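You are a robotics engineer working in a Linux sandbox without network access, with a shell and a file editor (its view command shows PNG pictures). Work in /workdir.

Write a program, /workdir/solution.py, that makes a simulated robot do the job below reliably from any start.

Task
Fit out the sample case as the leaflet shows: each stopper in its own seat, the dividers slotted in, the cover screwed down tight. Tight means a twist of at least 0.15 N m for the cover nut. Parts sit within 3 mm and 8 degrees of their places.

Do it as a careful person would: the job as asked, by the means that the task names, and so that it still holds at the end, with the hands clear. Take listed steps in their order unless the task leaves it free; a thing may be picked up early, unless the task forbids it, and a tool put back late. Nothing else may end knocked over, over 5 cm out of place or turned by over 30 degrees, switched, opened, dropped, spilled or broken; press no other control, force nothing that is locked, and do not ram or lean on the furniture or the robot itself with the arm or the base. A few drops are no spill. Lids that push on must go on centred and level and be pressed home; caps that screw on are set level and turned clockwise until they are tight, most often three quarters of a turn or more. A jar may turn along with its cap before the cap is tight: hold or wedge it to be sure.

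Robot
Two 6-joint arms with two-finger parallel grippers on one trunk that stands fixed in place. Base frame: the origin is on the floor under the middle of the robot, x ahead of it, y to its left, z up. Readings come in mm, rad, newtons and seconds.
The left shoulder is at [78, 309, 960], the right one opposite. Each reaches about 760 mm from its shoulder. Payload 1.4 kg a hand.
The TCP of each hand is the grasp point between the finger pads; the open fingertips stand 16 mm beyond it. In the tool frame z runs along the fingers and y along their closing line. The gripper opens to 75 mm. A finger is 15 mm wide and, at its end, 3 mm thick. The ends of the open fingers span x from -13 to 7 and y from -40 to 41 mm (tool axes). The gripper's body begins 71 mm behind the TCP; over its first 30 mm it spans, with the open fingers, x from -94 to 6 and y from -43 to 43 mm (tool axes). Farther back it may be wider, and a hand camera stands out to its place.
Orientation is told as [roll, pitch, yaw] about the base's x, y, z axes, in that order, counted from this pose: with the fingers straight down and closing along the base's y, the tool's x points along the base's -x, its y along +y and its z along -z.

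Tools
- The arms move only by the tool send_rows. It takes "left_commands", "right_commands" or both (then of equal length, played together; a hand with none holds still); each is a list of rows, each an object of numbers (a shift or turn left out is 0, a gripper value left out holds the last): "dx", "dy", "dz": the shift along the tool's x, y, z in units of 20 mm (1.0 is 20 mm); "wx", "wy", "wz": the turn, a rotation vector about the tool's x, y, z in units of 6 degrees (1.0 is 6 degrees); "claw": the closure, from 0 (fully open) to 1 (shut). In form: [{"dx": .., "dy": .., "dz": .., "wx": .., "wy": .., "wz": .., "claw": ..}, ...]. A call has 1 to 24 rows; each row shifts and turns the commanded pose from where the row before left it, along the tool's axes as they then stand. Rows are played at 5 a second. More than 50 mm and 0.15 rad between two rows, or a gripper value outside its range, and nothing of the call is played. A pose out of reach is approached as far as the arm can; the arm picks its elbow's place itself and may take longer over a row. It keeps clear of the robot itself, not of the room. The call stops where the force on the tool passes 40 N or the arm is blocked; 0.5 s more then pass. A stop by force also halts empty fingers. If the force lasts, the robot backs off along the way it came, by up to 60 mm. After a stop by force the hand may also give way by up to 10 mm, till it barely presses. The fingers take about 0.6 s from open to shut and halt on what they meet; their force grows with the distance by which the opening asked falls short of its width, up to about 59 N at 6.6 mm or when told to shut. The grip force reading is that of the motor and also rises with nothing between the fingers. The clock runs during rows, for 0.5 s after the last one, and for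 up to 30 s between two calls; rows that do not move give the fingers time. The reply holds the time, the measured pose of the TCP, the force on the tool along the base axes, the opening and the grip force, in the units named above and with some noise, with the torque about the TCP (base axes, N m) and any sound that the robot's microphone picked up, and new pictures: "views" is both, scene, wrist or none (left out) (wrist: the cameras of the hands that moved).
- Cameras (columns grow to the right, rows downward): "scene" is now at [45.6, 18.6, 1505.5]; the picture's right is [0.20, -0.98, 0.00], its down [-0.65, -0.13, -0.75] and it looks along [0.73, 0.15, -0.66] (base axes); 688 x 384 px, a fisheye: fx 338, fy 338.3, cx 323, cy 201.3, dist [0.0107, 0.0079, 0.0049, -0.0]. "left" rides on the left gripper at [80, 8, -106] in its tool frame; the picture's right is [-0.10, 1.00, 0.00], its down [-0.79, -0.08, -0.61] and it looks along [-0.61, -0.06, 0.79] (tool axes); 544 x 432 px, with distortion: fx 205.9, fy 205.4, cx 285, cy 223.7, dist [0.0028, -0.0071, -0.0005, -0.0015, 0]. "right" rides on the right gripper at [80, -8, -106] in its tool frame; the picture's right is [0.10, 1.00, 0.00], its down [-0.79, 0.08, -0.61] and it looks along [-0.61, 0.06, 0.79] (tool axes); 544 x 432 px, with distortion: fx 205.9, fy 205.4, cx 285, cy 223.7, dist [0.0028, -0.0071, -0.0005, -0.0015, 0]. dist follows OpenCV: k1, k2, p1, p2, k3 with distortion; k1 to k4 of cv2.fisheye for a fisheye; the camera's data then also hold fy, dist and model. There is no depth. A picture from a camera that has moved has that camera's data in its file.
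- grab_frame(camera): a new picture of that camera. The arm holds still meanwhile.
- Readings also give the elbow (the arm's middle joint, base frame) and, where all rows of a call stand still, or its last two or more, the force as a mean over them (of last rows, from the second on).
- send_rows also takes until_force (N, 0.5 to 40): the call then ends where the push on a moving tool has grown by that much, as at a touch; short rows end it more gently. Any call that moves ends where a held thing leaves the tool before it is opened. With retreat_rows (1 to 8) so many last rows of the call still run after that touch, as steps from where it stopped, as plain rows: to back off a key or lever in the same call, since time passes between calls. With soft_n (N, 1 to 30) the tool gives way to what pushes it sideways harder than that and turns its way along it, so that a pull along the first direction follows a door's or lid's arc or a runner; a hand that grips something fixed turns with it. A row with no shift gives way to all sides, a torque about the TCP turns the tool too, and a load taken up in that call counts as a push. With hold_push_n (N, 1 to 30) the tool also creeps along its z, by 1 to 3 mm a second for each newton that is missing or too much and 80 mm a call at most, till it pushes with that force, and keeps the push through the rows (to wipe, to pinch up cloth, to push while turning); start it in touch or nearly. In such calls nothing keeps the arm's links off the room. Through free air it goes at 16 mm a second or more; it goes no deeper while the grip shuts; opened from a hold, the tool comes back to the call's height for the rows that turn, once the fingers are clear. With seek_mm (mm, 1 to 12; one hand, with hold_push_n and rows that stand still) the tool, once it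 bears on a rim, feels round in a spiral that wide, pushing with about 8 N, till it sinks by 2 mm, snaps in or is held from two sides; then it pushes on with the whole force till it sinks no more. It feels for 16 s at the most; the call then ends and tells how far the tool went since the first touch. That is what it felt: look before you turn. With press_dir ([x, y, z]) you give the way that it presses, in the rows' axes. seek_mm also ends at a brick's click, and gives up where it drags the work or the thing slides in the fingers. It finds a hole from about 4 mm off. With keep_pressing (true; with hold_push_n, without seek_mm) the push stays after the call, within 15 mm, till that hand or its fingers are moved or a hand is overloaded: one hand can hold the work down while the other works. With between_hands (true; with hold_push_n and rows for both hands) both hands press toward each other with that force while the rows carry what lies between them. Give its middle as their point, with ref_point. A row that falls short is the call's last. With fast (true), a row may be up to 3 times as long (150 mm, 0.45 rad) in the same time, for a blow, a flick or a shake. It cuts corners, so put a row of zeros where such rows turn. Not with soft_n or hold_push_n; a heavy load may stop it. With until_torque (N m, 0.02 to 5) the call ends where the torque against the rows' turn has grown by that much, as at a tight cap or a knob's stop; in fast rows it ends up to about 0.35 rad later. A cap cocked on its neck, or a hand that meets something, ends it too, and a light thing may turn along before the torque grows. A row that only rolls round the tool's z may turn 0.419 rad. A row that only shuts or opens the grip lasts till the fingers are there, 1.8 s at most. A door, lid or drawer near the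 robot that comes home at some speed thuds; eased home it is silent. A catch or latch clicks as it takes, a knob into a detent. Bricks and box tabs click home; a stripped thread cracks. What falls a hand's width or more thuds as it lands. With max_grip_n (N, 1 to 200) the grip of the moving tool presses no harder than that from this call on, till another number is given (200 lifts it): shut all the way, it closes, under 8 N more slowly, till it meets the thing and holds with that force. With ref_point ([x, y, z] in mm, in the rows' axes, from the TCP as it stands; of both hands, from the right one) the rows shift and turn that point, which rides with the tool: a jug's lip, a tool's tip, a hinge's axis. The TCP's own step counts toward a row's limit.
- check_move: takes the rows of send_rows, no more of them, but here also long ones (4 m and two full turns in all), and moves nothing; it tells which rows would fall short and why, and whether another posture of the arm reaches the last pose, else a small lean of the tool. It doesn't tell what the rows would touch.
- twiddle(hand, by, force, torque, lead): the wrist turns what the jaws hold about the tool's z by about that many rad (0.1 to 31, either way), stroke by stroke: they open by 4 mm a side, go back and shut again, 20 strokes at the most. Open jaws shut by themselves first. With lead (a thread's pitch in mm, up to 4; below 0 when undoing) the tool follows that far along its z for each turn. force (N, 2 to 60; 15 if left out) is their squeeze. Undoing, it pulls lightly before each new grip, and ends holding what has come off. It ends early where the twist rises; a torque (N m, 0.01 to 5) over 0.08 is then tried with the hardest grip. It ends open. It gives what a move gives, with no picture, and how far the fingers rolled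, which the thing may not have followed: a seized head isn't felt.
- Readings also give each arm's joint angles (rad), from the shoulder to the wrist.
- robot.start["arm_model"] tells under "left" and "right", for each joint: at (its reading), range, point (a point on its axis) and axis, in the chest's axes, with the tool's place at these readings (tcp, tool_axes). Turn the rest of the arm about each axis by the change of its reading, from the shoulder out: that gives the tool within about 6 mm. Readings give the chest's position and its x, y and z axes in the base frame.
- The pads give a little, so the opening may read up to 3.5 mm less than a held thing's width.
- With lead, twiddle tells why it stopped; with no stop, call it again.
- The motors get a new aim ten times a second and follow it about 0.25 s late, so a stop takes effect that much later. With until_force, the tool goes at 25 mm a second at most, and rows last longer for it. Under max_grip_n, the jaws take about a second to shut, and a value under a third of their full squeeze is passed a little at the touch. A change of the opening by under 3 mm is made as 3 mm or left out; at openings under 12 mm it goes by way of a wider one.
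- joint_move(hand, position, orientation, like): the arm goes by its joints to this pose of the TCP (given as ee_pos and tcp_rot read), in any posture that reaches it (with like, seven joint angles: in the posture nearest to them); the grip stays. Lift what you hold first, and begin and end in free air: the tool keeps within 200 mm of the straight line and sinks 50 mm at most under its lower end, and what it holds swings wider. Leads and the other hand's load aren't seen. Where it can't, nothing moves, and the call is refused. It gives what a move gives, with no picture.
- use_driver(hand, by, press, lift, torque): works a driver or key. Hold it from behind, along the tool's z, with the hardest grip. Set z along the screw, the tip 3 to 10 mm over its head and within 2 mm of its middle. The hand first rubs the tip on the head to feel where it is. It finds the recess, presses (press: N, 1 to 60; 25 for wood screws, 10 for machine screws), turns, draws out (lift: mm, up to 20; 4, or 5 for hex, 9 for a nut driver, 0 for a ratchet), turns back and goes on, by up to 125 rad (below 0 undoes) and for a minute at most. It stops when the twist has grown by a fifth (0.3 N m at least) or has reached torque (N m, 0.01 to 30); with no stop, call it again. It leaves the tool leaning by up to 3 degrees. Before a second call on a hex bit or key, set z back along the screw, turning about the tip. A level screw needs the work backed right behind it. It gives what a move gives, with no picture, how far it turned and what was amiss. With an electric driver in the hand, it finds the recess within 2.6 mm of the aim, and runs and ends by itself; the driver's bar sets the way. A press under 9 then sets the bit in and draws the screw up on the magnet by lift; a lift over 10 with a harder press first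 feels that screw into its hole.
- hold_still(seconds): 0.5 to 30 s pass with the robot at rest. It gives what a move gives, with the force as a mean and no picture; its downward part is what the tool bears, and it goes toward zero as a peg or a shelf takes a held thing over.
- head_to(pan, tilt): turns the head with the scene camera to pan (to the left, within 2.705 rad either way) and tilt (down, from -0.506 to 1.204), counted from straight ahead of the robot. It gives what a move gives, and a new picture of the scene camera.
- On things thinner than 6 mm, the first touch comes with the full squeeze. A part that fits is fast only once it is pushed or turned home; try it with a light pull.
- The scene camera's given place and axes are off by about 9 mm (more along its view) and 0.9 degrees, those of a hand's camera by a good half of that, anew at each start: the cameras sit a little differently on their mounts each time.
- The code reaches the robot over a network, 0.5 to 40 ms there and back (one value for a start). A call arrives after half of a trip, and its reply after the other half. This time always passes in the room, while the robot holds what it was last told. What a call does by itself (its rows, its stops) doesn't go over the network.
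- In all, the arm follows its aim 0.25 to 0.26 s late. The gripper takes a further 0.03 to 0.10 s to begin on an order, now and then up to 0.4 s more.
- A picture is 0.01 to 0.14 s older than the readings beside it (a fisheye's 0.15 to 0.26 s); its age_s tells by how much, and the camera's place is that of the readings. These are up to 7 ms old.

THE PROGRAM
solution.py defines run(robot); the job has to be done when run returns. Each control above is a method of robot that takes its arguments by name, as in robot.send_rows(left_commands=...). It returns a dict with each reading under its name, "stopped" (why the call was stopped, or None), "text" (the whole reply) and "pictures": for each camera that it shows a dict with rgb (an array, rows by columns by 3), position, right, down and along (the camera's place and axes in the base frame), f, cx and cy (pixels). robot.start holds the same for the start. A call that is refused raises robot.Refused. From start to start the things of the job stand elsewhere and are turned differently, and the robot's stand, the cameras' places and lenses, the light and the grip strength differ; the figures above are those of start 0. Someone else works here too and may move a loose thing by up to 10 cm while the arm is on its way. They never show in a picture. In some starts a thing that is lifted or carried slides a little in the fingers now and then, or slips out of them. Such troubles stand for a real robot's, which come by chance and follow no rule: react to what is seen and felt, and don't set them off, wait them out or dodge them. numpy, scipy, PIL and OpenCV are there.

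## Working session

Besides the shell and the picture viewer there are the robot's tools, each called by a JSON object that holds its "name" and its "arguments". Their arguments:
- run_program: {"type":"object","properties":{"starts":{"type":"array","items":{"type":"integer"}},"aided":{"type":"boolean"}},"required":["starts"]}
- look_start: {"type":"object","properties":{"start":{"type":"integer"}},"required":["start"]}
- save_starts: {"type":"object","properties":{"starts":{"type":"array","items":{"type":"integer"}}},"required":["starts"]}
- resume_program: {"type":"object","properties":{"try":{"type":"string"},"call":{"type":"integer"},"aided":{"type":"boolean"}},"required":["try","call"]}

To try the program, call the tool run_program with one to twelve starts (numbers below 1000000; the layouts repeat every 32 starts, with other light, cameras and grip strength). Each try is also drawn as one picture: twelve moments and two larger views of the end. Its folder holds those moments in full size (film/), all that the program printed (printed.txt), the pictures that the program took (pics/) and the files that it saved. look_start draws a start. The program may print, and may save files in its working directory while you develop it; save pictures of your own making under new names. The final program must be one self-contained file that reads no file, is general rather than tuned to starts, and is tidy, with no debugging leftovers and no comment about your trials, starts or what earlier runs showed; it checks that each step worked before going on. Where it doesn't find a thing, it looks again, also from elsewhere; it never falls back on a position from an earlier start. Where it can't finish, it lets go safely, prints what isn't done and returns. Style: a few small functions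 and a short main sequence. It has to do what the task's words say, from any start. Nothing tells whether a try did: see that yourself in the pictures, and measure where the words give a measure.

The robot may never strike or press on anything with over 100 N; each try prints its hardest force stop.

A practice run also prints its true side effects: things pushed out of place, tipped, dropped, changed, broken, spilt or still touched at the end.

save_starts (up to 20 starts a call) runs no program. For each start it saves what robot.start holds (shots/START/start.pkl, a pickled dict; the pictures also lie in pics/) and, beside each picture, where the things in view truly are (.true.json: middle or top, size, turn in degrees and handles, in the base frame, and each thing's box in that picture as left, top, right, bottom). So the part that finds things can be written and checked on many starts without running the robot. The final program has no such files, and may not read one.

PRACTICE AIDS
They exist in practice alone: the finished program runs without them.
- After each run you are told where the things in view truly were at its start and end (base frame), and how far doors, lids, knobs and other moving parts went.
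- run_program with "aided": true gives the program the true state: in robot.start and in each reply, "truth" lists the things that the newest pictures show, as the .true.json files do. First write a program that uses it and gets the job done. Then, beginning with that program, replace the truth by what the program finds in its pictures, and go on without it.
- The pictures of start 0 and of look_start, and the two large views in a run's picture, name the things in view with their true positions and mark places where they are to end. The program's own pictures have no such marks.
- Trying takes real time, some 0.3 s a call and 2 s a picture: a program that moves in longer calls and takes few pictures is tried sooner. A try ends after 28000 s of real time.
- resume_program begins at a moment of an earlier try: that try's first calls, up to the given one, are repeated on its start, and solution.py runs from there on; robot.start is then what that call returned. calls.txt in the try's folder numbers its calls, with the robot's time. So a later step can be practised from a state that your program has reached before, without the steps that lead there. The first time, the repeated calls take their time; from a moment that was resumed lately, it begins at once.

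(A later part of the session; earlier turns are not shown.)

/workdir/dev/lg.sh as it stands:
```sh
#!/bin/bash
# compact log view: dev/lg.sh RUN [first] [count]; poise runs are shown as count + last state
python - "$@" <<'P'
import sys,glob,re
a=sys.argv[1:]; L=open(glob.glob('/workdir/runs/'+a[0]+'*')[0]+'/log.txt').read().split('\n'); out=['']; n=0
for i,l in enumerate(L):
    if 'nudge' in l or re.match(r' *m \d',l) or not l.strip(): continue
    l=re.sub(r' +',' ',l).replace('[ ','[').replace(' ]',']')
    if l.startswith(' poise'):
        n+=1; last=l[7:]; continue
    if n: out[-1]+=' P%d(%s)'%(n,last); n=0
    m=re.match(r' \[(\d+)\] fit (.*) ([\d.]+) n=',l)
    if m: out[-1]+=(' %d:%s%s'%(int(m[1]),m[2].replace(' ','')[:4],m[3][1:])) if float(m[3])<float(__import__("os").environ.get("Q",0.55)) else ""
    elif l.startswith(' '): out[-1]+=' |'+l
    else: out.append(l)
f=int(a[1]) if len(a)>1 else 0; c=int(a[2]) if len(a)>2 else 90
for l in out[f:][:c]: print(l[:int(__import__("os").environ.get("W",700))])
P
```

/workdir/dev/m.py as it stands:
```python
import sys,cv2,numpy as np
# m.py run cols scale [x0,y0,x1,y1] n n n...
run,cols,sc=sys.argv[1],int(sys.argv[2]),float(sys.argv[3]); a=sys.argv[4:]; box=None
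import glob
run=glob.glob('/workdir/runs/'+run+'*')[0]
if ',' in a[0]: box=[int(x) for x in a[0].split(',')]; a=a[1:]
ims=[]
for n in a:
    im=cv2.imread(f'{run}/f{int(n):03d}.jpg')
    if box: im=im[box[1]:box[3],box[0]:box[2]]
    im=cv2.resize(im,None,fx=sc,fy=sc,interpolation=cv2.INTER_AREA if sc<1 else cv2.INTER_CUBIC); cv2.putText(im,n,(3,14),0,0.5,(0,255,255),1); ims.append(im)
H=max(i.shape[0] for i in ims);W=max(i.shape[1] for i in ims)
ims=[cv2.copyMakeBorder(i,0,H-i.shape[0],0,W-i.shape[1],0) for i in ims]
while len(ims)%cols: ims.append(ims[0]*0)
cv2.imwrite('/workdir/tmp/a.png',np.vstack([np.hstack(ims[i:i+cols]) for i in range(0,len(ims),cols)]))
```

View /workdir/runs/040_start1/film.png

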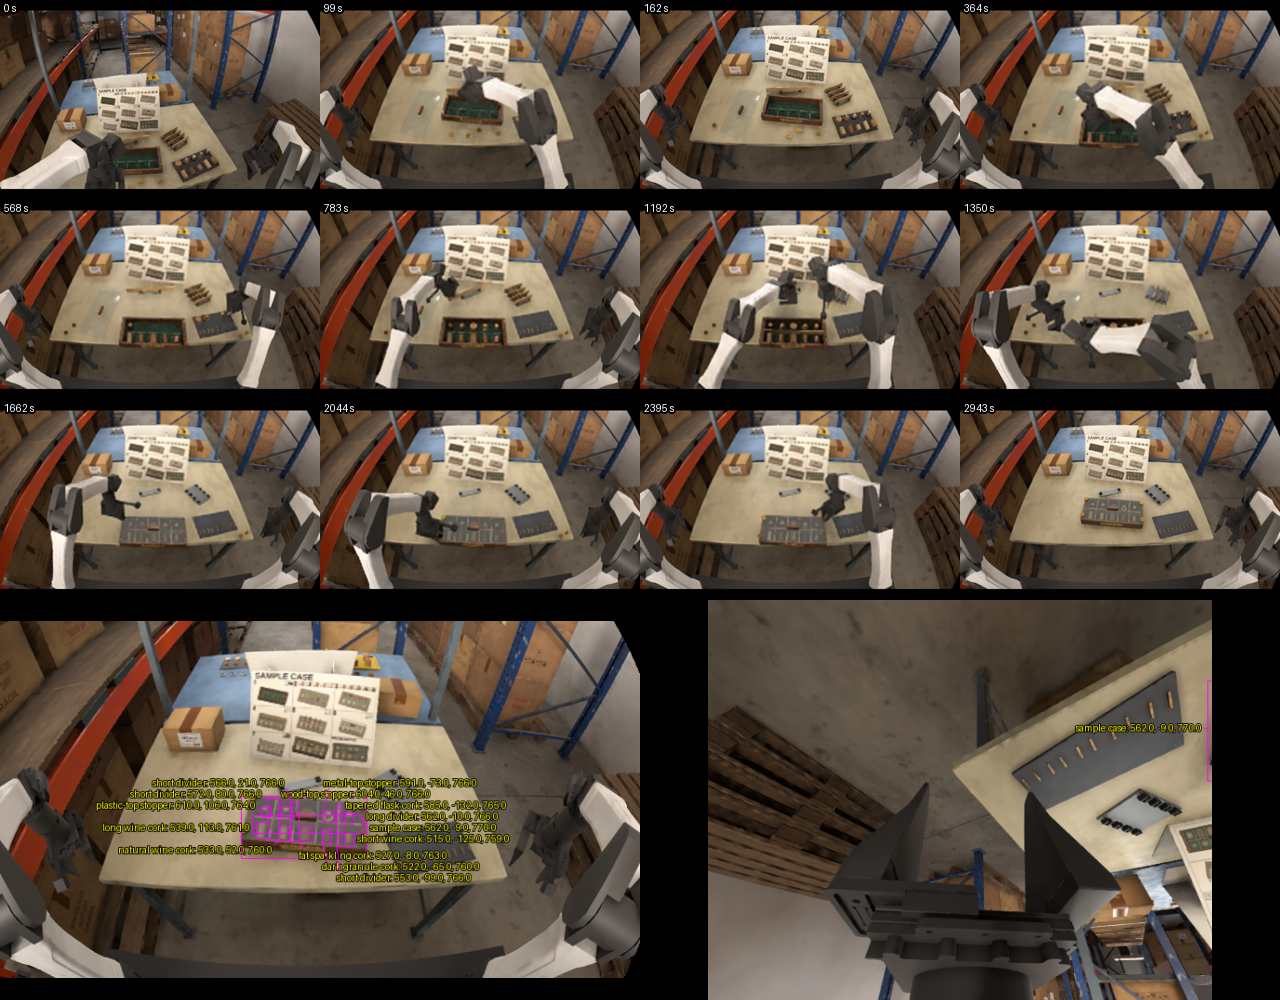

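```bash
cd /workdir && grep -E "fit|again|hints" -A0 runs/040_start3/log.txt | sed -n '/\[141\]/,/\[163\]/p' | tr -s ' ' | tr '\n' ';'; python dev/m.py 040_start3 3 0.55 141 144 147 148 149 151 152 162 185
```

```text
 [141] fit dark granu 0.86 n=46;--; [145] fit case 0.77 n=291; again case [433.88 15.11 740. ] -1.26; hints [[ 0.36 489.49 -319.27 744. ];--; [146] fit dark granu 0.89 n=33; again dark granule cork [ 486.62 -312.23 747.92] -17.89;--; [147] fit dark granu 0.87 n=49;--; [148] fit dark granu 0.90 n=53;--; [149] fit dark granu 0.90 n=55;--; [150] fit dark granu 0.90 n=61;--; [151] fit dark granu 0.95 n=39;--; [152] fit case 0.94 n=477;--; [153] fit dark granu 0.89 n=30;--; [154] fit case 0.93 n=436;--; [155] fit dark granu 0.82 n=38;--; [156] fit case 0.95 n=437;--; [157] fit dark granu 0.77 n=36;--; [158] fit case 0.92 n=433;--; [159] fit case 0.88 n=560;--; [160] fit dark granu 0.85 n=25;--; [161] fit tray 0.87 n=383;--; [162] fit short wine 0.28 n=47;--; [163] fit short wine 0.25 n=47;
```

View /workdir/tmp/a.png

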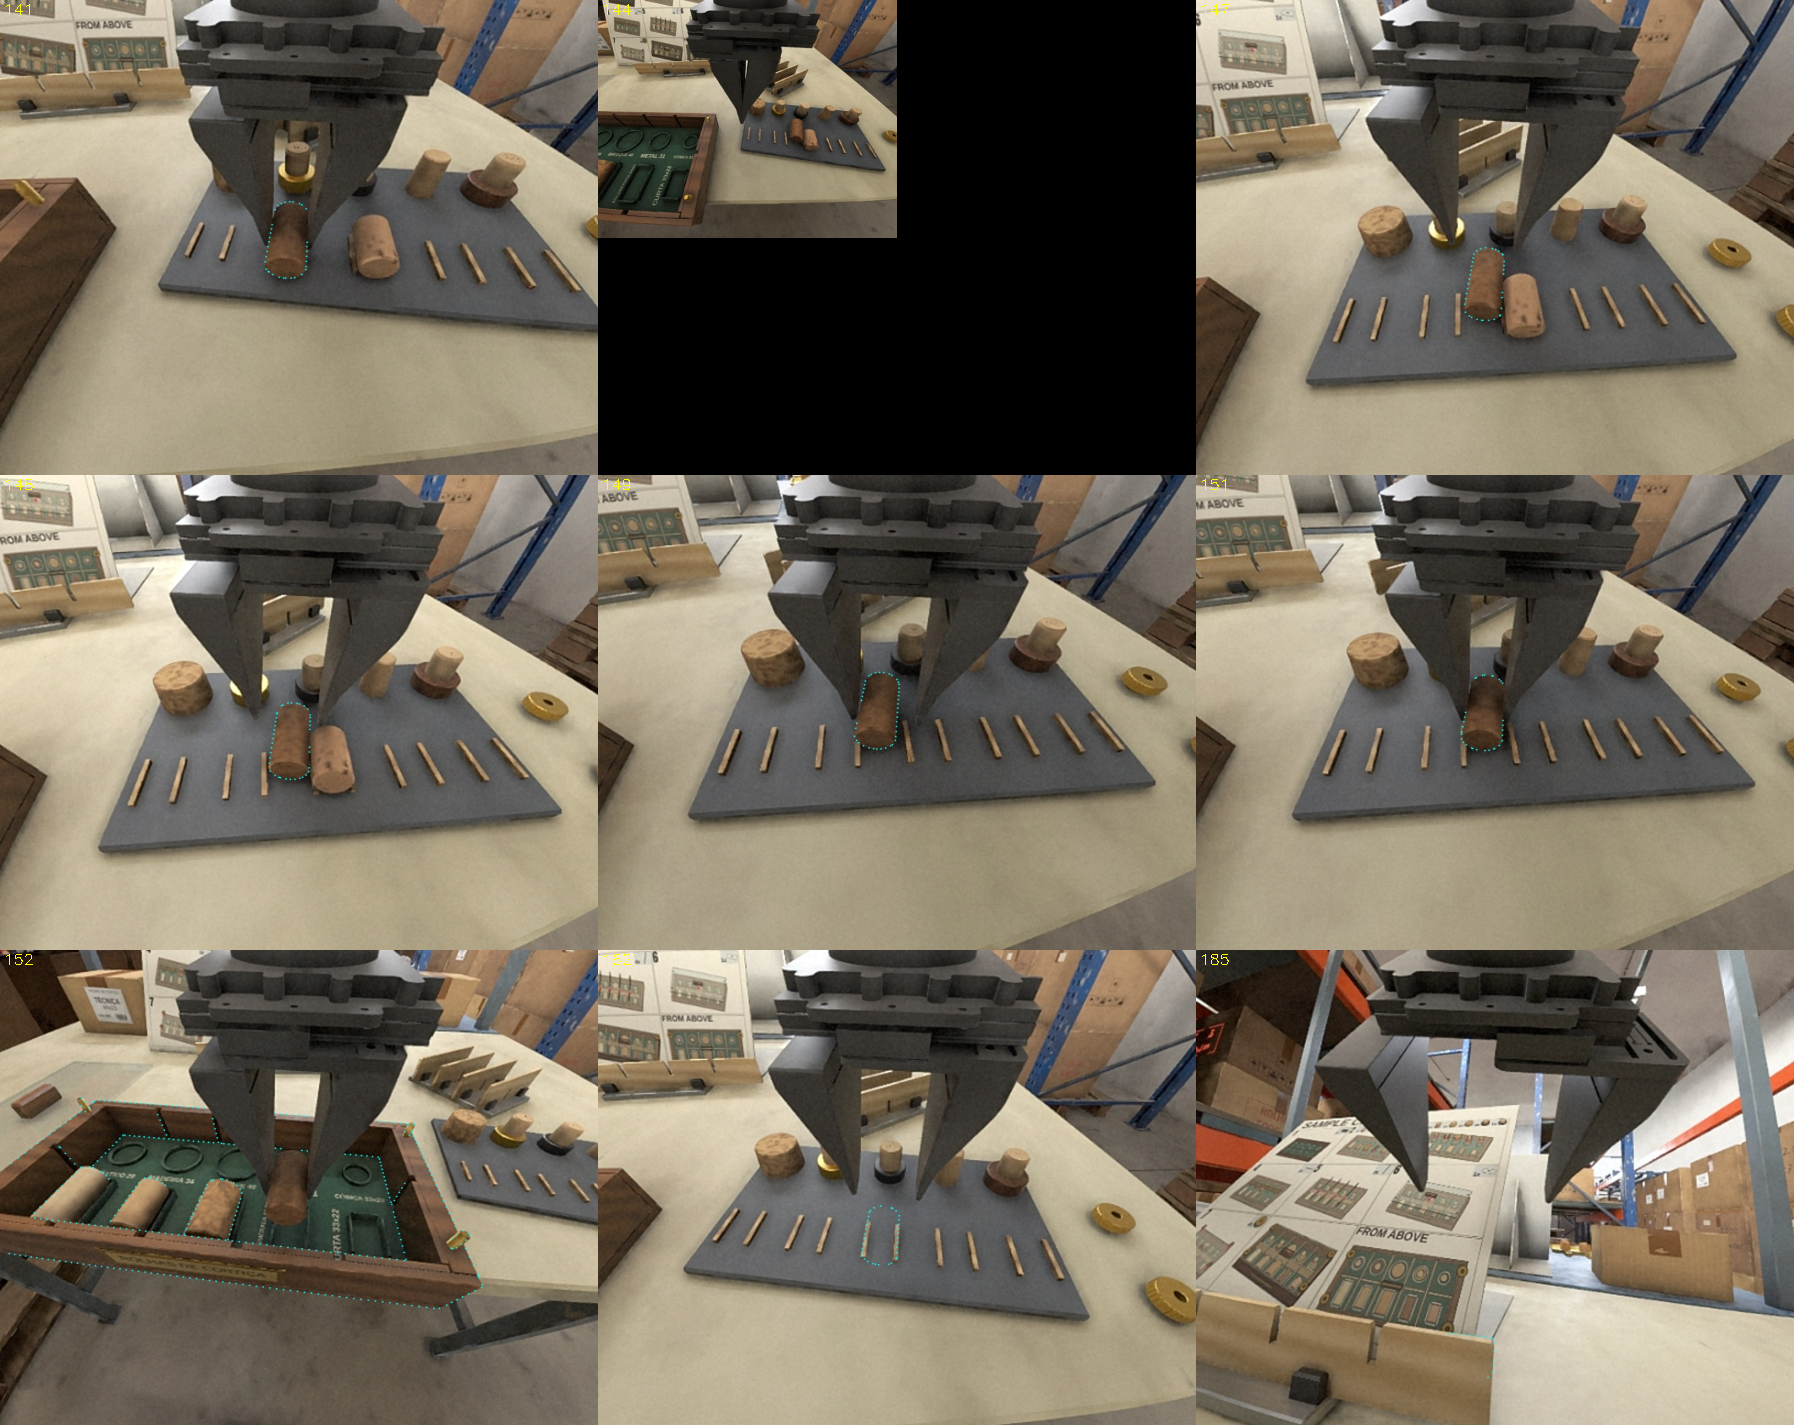

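```bash
cd /workdir && Q=0.55 W=420 dev/lg.sh 040_start1 0 200 | grep -v SAVED | sed -n '5,200p' | grep -n "STEP\|TROUBLE\|cover\|case \[" | cut -c1-260 | grep -v "STEP put_stopper" | head -60
```

```text
1:STEP park_nut cover nut 108.30 call 65 real 72 | bare 50.36 [474. 456. 740.] P2(0.78 0.96 h -1.0) | gripped 24.20 [1.01 -0.26 0.95]
2:STEP park_nut cover nut 129.70 call 82 real 89 | bare 51.18 [422. 500. 740.] 53:cove.01 54:cove.01 | spot cover nut [-0.38 -0.44 -0.49] 55:cove.02 56:cove.02 57:cove.01 58:cove.01 59:cove.01 60:cove.04
3:TROUBLE the cover nut isn't where it was 140.20 | [061] trouble scene | [062] trouble left 42.10 | [063] trouble right 40.00
4:STEP park_nut cover nut 183.10 call 123 real 125 | bare 51.95 [426. -548. 740.] 75:cove.01 76:cove.01 | spot cover nut [-0.58 -0.61 -0.63] 77:cove.01 78:cove.02 79:cove.10 P16(1.66 2.26 h 3.1) P4(0.68 0.70 h -0.3) P2(0.68 0.83 h -0.7) | gripped 24.20 [0.06 0
5:STEP park_nut cover nut 233.60 call 165 real 164 | bare 36.00 [410. -500. 740.] P3(0.68 1.17 h -1.2) P2(0.21 0.69 h -0.4) | gripped 24.40 [-0.06 -0.17 0.97]
6:STEP draw_case 260.20 call 187 real 184
8:case [439.25 -0.81 740.] -0.92 [2.7, 1.7, -1.2]
9:case [432.77 -0.87 740.] -1.01 [3.8, 1.8, 0.2]
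22:TROUBLE the plastic-top stopper isn't in its seat 501.40 | [188] trouble scene | [189] trouble left 37.50 | [190] trouble right 27.10
32:STEP put_long_divider long divider 717.20 call 597 real 591 | rack [740.34 17.31 740.] 3.16 [0. 0.81 8.] [-5.4 0. 179.92]
37:STEP turn_back long rack 818.50 call 677 real 700 | off home -26.40 [-18.88 -5.41 0.] P2(1.58 1.56 h 17.9) | off home -13.79 [-10.92 1.14 0.]
38:STEP put_short_divider short divider 835.90 call 688 real 711
44:TROUBLE the short divider has slid in the fingers 1244.90 | [353] trouble scene | [354] trouble left 74.80 | [355] trouble right 3.00
46:TROUBLE the short divider has slid in the fingers 1267.00 | [366] trouble scene | [367] trouble left 74.80 | [368] trouble right 3.00
49:STEP put_short_divider short divider 1364.20 call 1035 real 1411
52:STEP put_short_divider short divider 1412.20 call 1079 real 1481
55:STEP put_short_divider short divider 1467.00 call 1127 real 1585
59:STEP turn_back short rack 1535.60 call 1189 real 1691 | off home -9.81 [9.73 -0.29 0.]
60:STEP put_cover cover 1541.70 call 1191 real 1694
61:cover [0. -0.64 -0.77] 1553.30 P3(0.54 0.54 h 0.9) | gripped 15.90 [-1.46 0.72 0.02] P16(1.22 0.90 h 2.9) | entered -8.93 | seated [-0.05 0.1 0.83] | cover on 0.80 [0.27 -0.21 45.44] [435.48 -5.18 740.] -0.87
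62:STEP screw_nut cover nut 1599.70 call 1239 real 1759
64:STEP screw_nut cover nut 1953.10 call 1441 real 2278
66:STEP screw_nut cover nut 2261.20 call 1600 real 2779
68:STEP screw_nut cover nut 2572.10 call 1759 real 3275
70:STEP return_case 2922.30 call 1945 real 3895
71:case [547.89 1.27 740.] -4.97 [-5.1, -2.0, 1.2]
72:case [560.72 -0.24 740.] -5.13 [-6.2, -2.3, 1.0]
```

```bash
cd /workdir && for s in 1 6 7; do echo "== $s"; grep -E "^ TRUE|^ placed" runs/040_start$s/log.txt | tr -s ' ' | sed 's/placed True//' | tr '\n' ' ' | cut -c1-900; echo; done; Q=0.55 W=500 dev/lg.sh 040_start6 0 200 | grep -v SAVED | grep -A4 "STEP put_cover"; Q=0.55 W=600 dev/lg.sh 040_start7 0 200 | grep -v SAVED | grep -A4 "STEP turn_back short"
```

```text
== 1
  0.89 [ 0.29 -1.16 -0. ]  TRUE [-35.13 117.85 21. ] 0.00   0.82 [-0.16 -1.06 -0. ]  TRUE [-35.04 57.81 20. ] 0.00   0.82 [-0.81 -1.61 -0. ]  TRUE [-35.94 -2.26 23. ] 0.00   0.86 [ 0.68 1.17 -0. ]  TRUE [-34.95 -59.26 19. ] 0.00   0.83 [ 0.36 0.67 -0. ]  TRUE [ -34.82 -120.29 19. ] 0.00   0.85 [ 1.61 1.1 -0. ]   0.85 [ 0.39 -0.46 -0. ]  TRUE [ 35.86 119.32 24. ] 41.00   0.86 [ 1.02 -0.58 -0. ]  TRUE [35.95 59.29 26. ] 12.00   0.83 [ 0.91 0.08 -0. ]  TRUE [36.05 -0.74 22. ] 11.00   0.93 [ 0.42 -0.76 -0. ]  TRUE [ 36.14 -60.78 26. ] 11.00   0.88 [-0.16 0.4 -0. ]  TRUE [ 35.2 -119.84 25. ] 11.00  TRUE [ 1. 0.03 26. ] 0.00  TRUE [ 0.86 90.08 27. ] 90.00  TRUE [ 0.95 30.05 26. ] 90.00  TRUE [ 0.05 -30.02 26. ] 90.00  TRUE [ 0.14 -90.05 27. ] 90.00 

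== 6
  0.83 [ 0.1 0.75 -0. ]  TRUE [-35.11 120.41 20. ] 0.00   0.91 [-0.59 -0.57 -0. ]  TRUE [-36.04 59.38 20. ] 0.00   0.74 [-0.67 -1.41 -0. ]  TRUE [-35.98 -1.63 23. ] 0.00   0.86 [-0.75 0.12 -0. ]  TRUE [-35.96 -59.64 19. ] 0.00   0.92 [-0.61 1.27 -0. ]  TRUE [ -35.93 -118.65 19. ] 0.00   0.88 [ 0.39 0.17 -0. ]  TRUE [ 34.9 120.63 24. ] 29.00   0.85 [ 0.92 -0.11 -0. ]  TRUE [35.96 59.64 26. ] 19.00   0.92 [ 0.11 -0.07 -0. ]  TRUE [34.99 0.61 20. ] -2.00   0.93 [-0.31 -0.21 -0. ]  TRUE [ 34.04 -59.41 24. ] -1.00   0.83 [-0.64 -0.43 -0. ]  TRUE [ 34.11 -120.42 25. ] -1.00  TRUE [-1.02 0.98 26. ] 0.00  TRUE [ 0.41 91.02 26. ] 270.00  TRUE [-0.52 30. 26. ] 270.00  TRUE [ -0.49 -29.01 26. ] 270.00  TRUE [ 0.57 -90. 26. ] 270.00 

== 7
  0.86 [ 0.51 -1.2 -0. ]  TRUE [-34.24 118.37 20. ] 0.00   0.90 [-0.78 -1.07 -0. ]  TRUE [-35.15 59.24 20. ] 0.00   0.83 [-0.79 -1.32 -0. ]  TRUE [-35. -0.83 23. ] 0.00   0.83 [-0.32 0.09 -0. ]  TRUE [-34.91 -59.91 19. ] 0.00   0.88 [-1.1 0.04 -0. ]  TRUE [ -35.77 -120.04 19. ] 0.00   0.85 [ 0.29 0.44 -0. ]  TRUE [ 34.77 119.98 24. ] 13.00   0.88 [-0.49 0.25 -0. ]  TRUE [34.86 60.91 25. ] 33.00   0.91 [-0.11 0.01 -0. ]  TRUE [35. 0.83 21. ] -7.00   0.93 [ 0.29 -0.41 -0. ]  TRUE [ 36.15 -59.19 25. ] -7.00   0.88 [-0.8 -0.47 -0. ]  TRUE [ 35.35 -120.32 25. ] -6.00  TRUE [ 0.05 -1. 26. ] 0.00  TRUE [ 0.28 90.14 26. ] 90.00  TRUE [ 0.43 30.06 26. ] 90.00  TRUE [ 0.57 -30.01 26. ] 90.00  TRUE [ 0.72 -90.09 26. ] 90.00 

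STEP put_cover cover 989.40 call 801 real 965
cover [0. -0.68 -0.73] 1001.20 376:cove.49 377:cove.49 | spot cover [-0.2 -0.23 -0.29] 378:cove.20 379:cove.49 380:cove.06 381:cove.48 382:cove.07 383:cove.42
TROUBLE the cover isn't where it was 1008.80 | [384] trouble scene | [385] trouble left 40.10 | [386] trouble right 12.20
cover [0. -0.68 -0.73] 1026.40 393:cove.53 394:cove.53 | spot cover [-0.19 -0.23 -0.26] 395:cove.23 396:cove.25 397:cove.06 398:cove.52 399:cove.09 400:cove.46
TROUBLE the cover isn't where it was 1033.90 | [401] trouble scene | [402] trouble left 40.10 | [403] trouble right 24.20
STEP turn_back short rack 1042.80 call 867 real 1084 | off home -31.97 [0.46 2.97 0.] 402:shor.52 403:shor.52 P1(2.80 1.30 h 17.3)
TROUBLE the right arm can't reach [780. -247. 760.] 1056.30 | [404] trouble scene | [405] trouble left 74.30 | [406] trouble right 9.40
TROUBLE the right arm can't reach [781. -251. 760.] 1078.60 | [411] trouble scene | [412] trouble left 74.30 | [413] trouble right 10.40
TROUBLE the right arm can't reach [781. -250. 760.] 1098.90 | [418] trouble scene | [419] trouble left 74.30 | [420] trouble right 10.40
TROUBLE the right arm can't reach [780. -250. 760.] 1119.40 | [425] trouble scene | [426] trouble left 74.30 | [427] trouble right 10.40
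```

```bash
cd /workdir && ls runs/040_start1/ | grep -v "^[fd][0-9]" | tr '\n' ' '; ls runs/040_start1/pics | grep -c true; ls runs/040_start1/film | head -30 | tr '\n' ' '; Q=0.55 W=900 dev/lg.sh 040_start1 0 200 | grep -v SAVED | sed -n '24,35p' | grep -v ^STEP
```

```text
calls.txt film film.png log.txt pics printed.txt solution.py tr063.ck tr190.ck tr355.ck tr368.ck 0
00_0s.png 01_99s.png 02_162s.png 03_364s.png 04_568s.png 05_783s.png 06_1192s.png 07_1350s.png 08_1662s.png 09_2044s.png 10_2395s.png 11_2943s.png plastic-top stopper right 20.24 [0.47 0. -0.88] 466.60 P2(0.51 0.26 h 0.5) | gripped 19.10 [-0.95 -0.82 -0.74] P4(0.30 1.15 h 7.6) | drawn [-0.9 0.03 2.53] [0.07] | level [0.18 -1.92 0.79] | placed True 0.85 [1.61 1.1 -0.]
TROUBLE the plastic-top stopper isn't in its seat 501.40 | [188] trouble scene | [189] trouble left 37.50 | [190] trouble right 27.10
plastic-top stopper left 23.33 [0.07 0. -1.] 517.70 P2(0.55 0.56 h -0.9) | gripped 18.90 [-0.34 -0.04 0.99] P5(0.51 0.82 h 5.1) | drawn [-0.07 -0. 2.06] [-0.25] | level [0.56 -0.7 0.38] | placed True 0.85 [0.39 -0.46 -0.] | TRUE [35.86 119.32 24.] 41.00
wood-top stopper right 21.40 [0.34 0. -0.94] 511.60 P4(0.77 0.75 h -1.1) P5(0.26 0.67 h 1.1) | gripped 19.30 [-1.07 -0.15 -1.33] P3(0.61 0.46 h 6.2) P4(0.49 0.19 h 5.6) | drawn [0.44 -0.35 5.06] [2.39] | level [0.18 -0.59 2.21] | level [0.18 -0.61 2.18] | level [0.3 -0.49 2.83] P2(0.42 0.96 h 4.8) | drawn [-0.47 -0.65 4.06] [1.37] | level [0.69 -1.21 0.55] | placed True 0.86 [1.02 -0.58 -0.] | TRUE [35.95 59.29 26.] 12.00
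jar bung right 20.96 [0.21 0. -0.98] 609.70 P3(0.68 0.38 h 0.6) | gripped 38.00 [-0.36 0.23 -0.23] P2(0.53 0.21 h 5.6) P5(0.68 0.36 h 5.7) | drawn [-1.93 -0.47 4.25] [1.12] | level [0.07 -1. 1.11] | placed True 0.83 [0.91 0.08 -0.] | TRUE [36.05 -0.74 22.] 11.00
metal-top stopper right 23.52 [0.07 0. -1.] 647.60 P4(0.95 0.96 h -0.7) | gripped 18.90 [-0.69 0.36 1.22] P2(0.48 0.78 h 4.5) | drawn [-0.39 1.46 2.41] [-0.13] | level [-0.08 -1.25 0.48] | placed True 0.93 [0.42 -0.76 -0.] | TRUE [36.14 -60.78 26.] 11.00
tapered flask cork right 23.04 [0.14 0. -0.99] 681.30 P2(0.59 0.58 h -0.7) | gripped 19.60 [-0.19 0.5 0.41] P3(0.65 1.15 h 7.4) P4(0.19 0.92 h 4.6) | drawn [-0.38 0.37 1.4] [-0.49] | level [-0.66 2.07 0.09] | placed True 0.88 [-0.16 0.4 -0.] | TRUE [35.2 -119.84 25.] 11.00
```

```bash
cd /workdir && Q=0.55 W=1500 dev/lg.sh 040_start1 0 200 | grep -v SAVED | sed -n '43,52p'
```

```text
fork 2 [704.72 -288.05 740.] 24.70 P3(0.27 2.08 h 21.5) | turned [703.58 -288.16 740.] 25.64 3.00 [0.46 -0. 180.] | dragged 21 [710.14 -289.13 740.] 63.27 [704.72 -288.05 740.] 64.70
short divider right [0. 0.69 -0.72] 860.70 P7(0.25 0.94 h -0.0) P3(0.82 0.49 h -0.6) | gripped 3.20 [1.24 -0.92 -0.01]
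try 887.20 324:shor.00 325:shor.00 P16(151.39 14.00 h 128.7) P16(149.67 13.77 h 128.5) P16(149.60 13.78 h 128.4) P16(149.60 13.80 h 128.4) | low [249.6 149.2 104.9] [206. 157.9 127.9] | s [142.7 97.3 77.7] [117.9 100.3 92.5] | s [140.6 97.5 78.7] [119.7 99.8 93.6] | s [146.5 97.2 83.4] [117.3 100.9 97.5] | s [137.6 99.1 79.2] [119.4 101.1 94.8] | s [150.3 99.7 85.2] [119. 103.9 98.9] | s [144.9 100.4 78.9] [120.2 103.3 93.6]
try 1058.70 336:shor.00 337:shor.00 P16(178.52 16.14 h 80.0) P16(179.36 16.10 h 78.4) P16(181.24 17.23 h 76.0) P16(181.22 17.23 h 76.1) | low [321.5 145. 67.4] [263. 163.1 105.2] | s [199.7 95.1 27.] [163.6 103.2 58.1] | s [192.7 93.3 26.3] [161. 100.5 58.] | s [203.2 92.2 27.7] [163.4 101.6 59.4] | s [195.5 96.5 28.8] [165.8 103.3 60.8] | s [207.5 90.6 31.8] [164.9 100.7 63.1] | s [202.1 91.5 30.6] [166. 99.9 62.7]
try 1240.50 346:shor.51 351:shor.00 352:shor.00
TROUBLE the short divider has slid in the fingers 1244.90 | [353] trouble scene | [354] trouble left 74.80 | [355] trouble right 3.00
try 1265.60
TROUBLE the short divider has slid in the fingers 1267.00 | [366] trouble scene | [367] trouble left 74.80 | [368] trouble right 3.00
try 1296.50 P8(0.56 0.66 h 6.3) P2(0.40 1.14 h 7.4) | low [1.9 -2.4 -3.9] [1.3 -2.2 3.4] | A | s [-1.4 1.6 -3.8] [-0.8 1.9 5.6] | B | s [0.2 5. -6.2] [-0.6 5.1 -0.5] | s [-1.3 5.3 -5.8] [1.2 5.4 -1.7] | s [-0.9 6.2 -6.1] [-4.7 6.3 -0.6] | s [-1.2 2.4 -5.8] [5.2 2.6 -1.6] | s [-1.1 6.5 -6.] [-8. 6.8 -0.4] | s [-1.1 4.4 -5.7] [-2.2 4.4 -1.9]
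try 1323.60 P9(0.69 0.28 h 5.8) P6(0.21 0.60 h 7.2) P6(0.48 0.58 h 6.3) P5(0.61 0.18 h 7.0) | low [1.3 -1.6 -3.6] [1.1 -1.2 6.9] | A | s [0. -0.5 -5.5] [-0.1 -0.1 5.] | B | s [1. -0.9 -11.] [1.7 -0.6 -1.5] | s [-0.3 0.3 -11.8] [1.8 0.5 -4.9] | SEEN [-1.2 -0.4 -10.6] [1. -0.3 -4.9] | [436. -2.8] | SEEN [1.2 -1.3 -35.5] [1.2 -1.3 -35.] | [438.6 -1.6] | TRUE [0.86 90.08 27.] 90.00
```

```bash
cd /workdir && grep -E "fit" runs/040_start1/log.txt | sed -n '/\[318\]/,/\[332\]/p' | tr -s ' ' | tr '\n' ';'; python dev/m.py 040_start1 3 0.55 321 322 323 324 326 327 328 329 353
```

```text
 [318] fit short divi 0.69 n=39; [319] fit short divi 0.67 n=39; [320] fit short divi 0.70 n=37; [321] fit case 0.72 n=88; [322] fit case 0.93 n=92; [323] fit case 0.82 n=61; [324] fit short divi 0.00 n=0; [325] fit short divi 0.00 n=0; [326] fit short divi 0.80 n=38; [327] fit case 0.90 n=138; [328] fit short divi 0.80 n=38; [329] fit case 0.92 n=140; [330] fit short divi 0.79 n=38; [331] fit case 0.92 n=140; [332] fit short divi 0.74 n=41;
```

View /workdir/tmp/a.png

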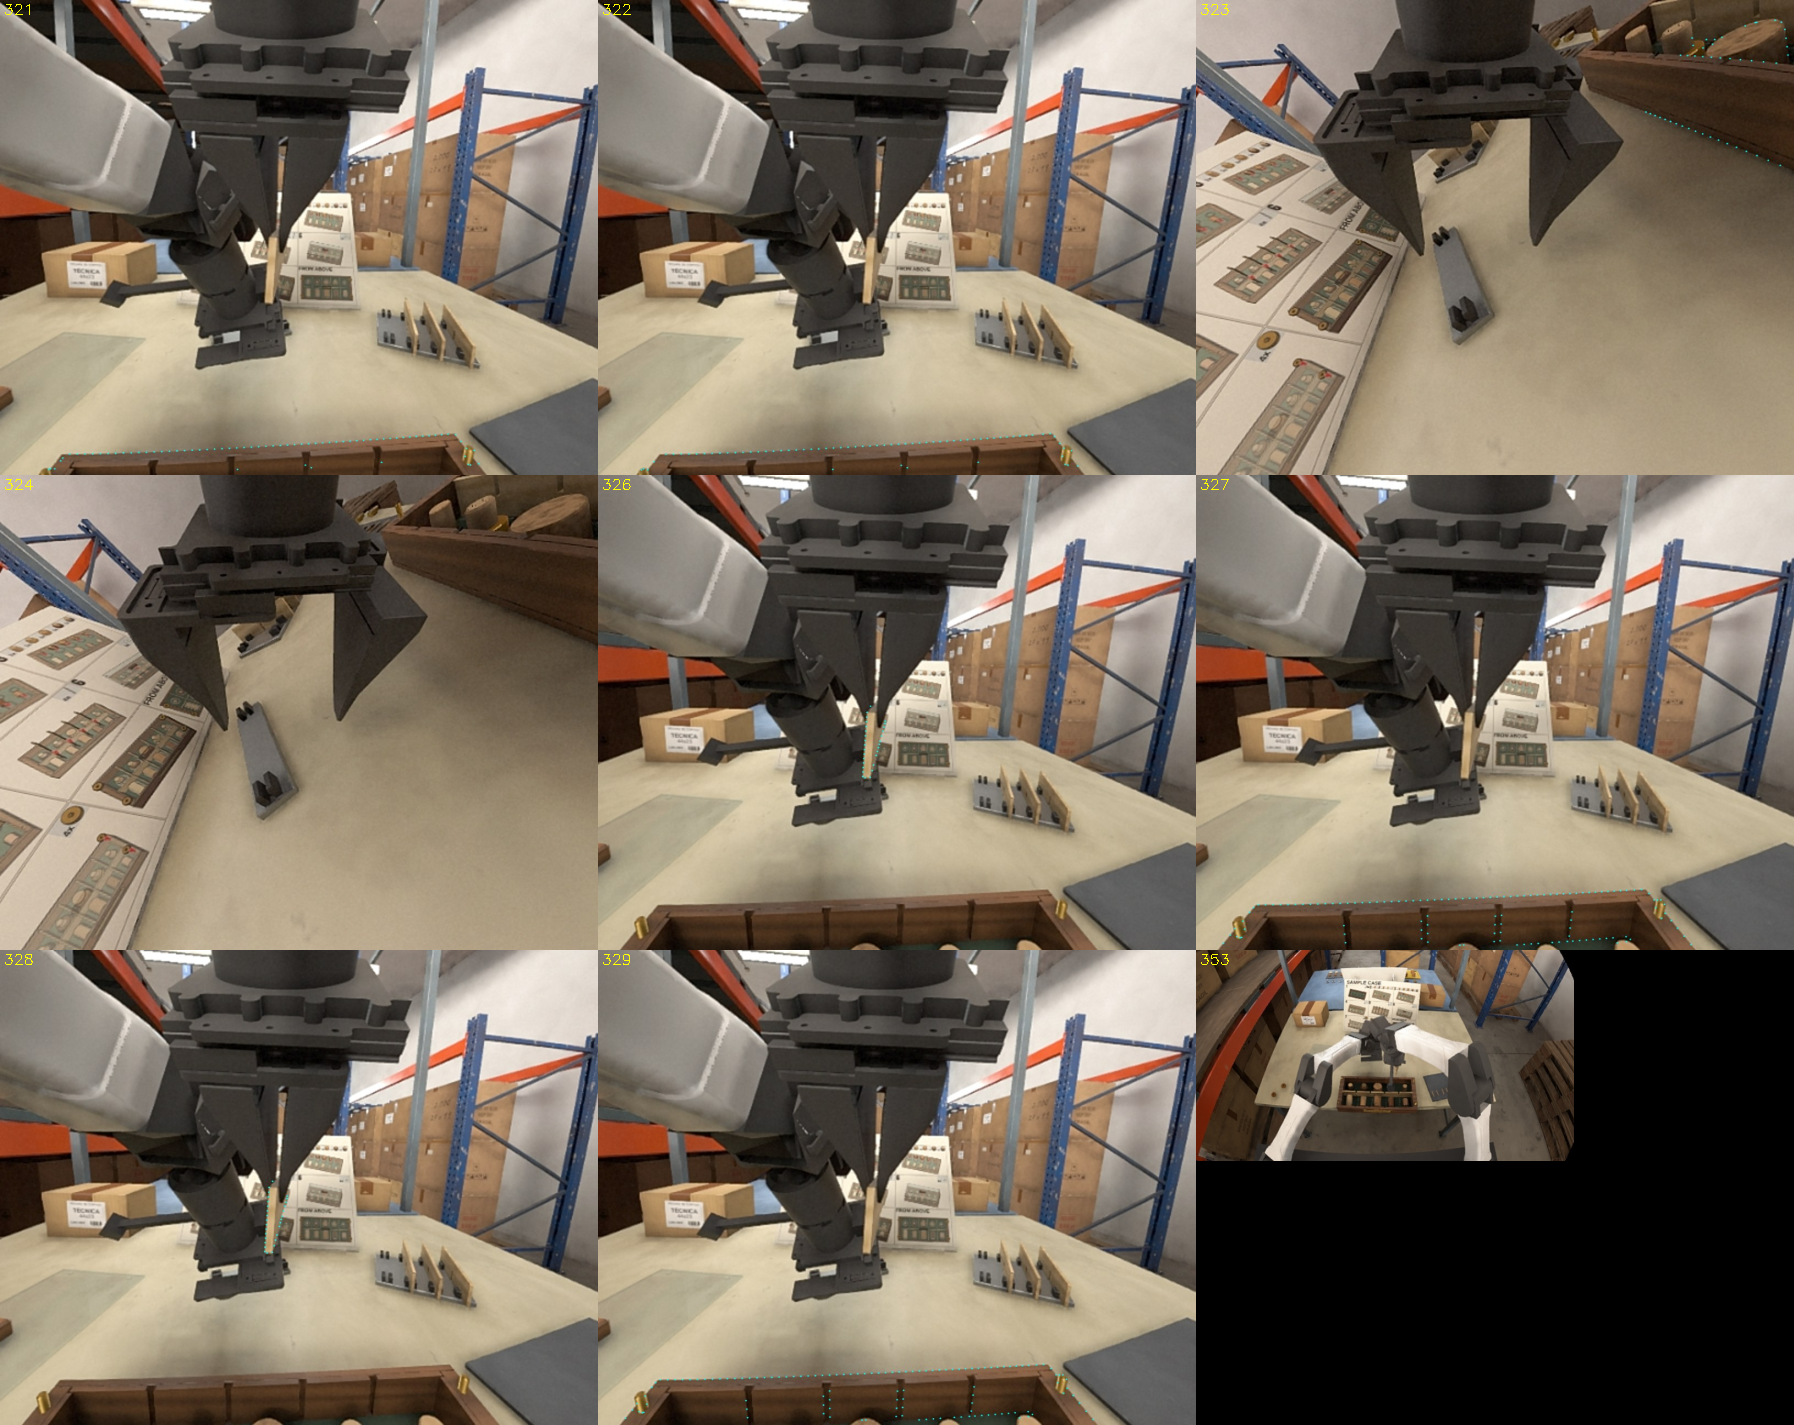

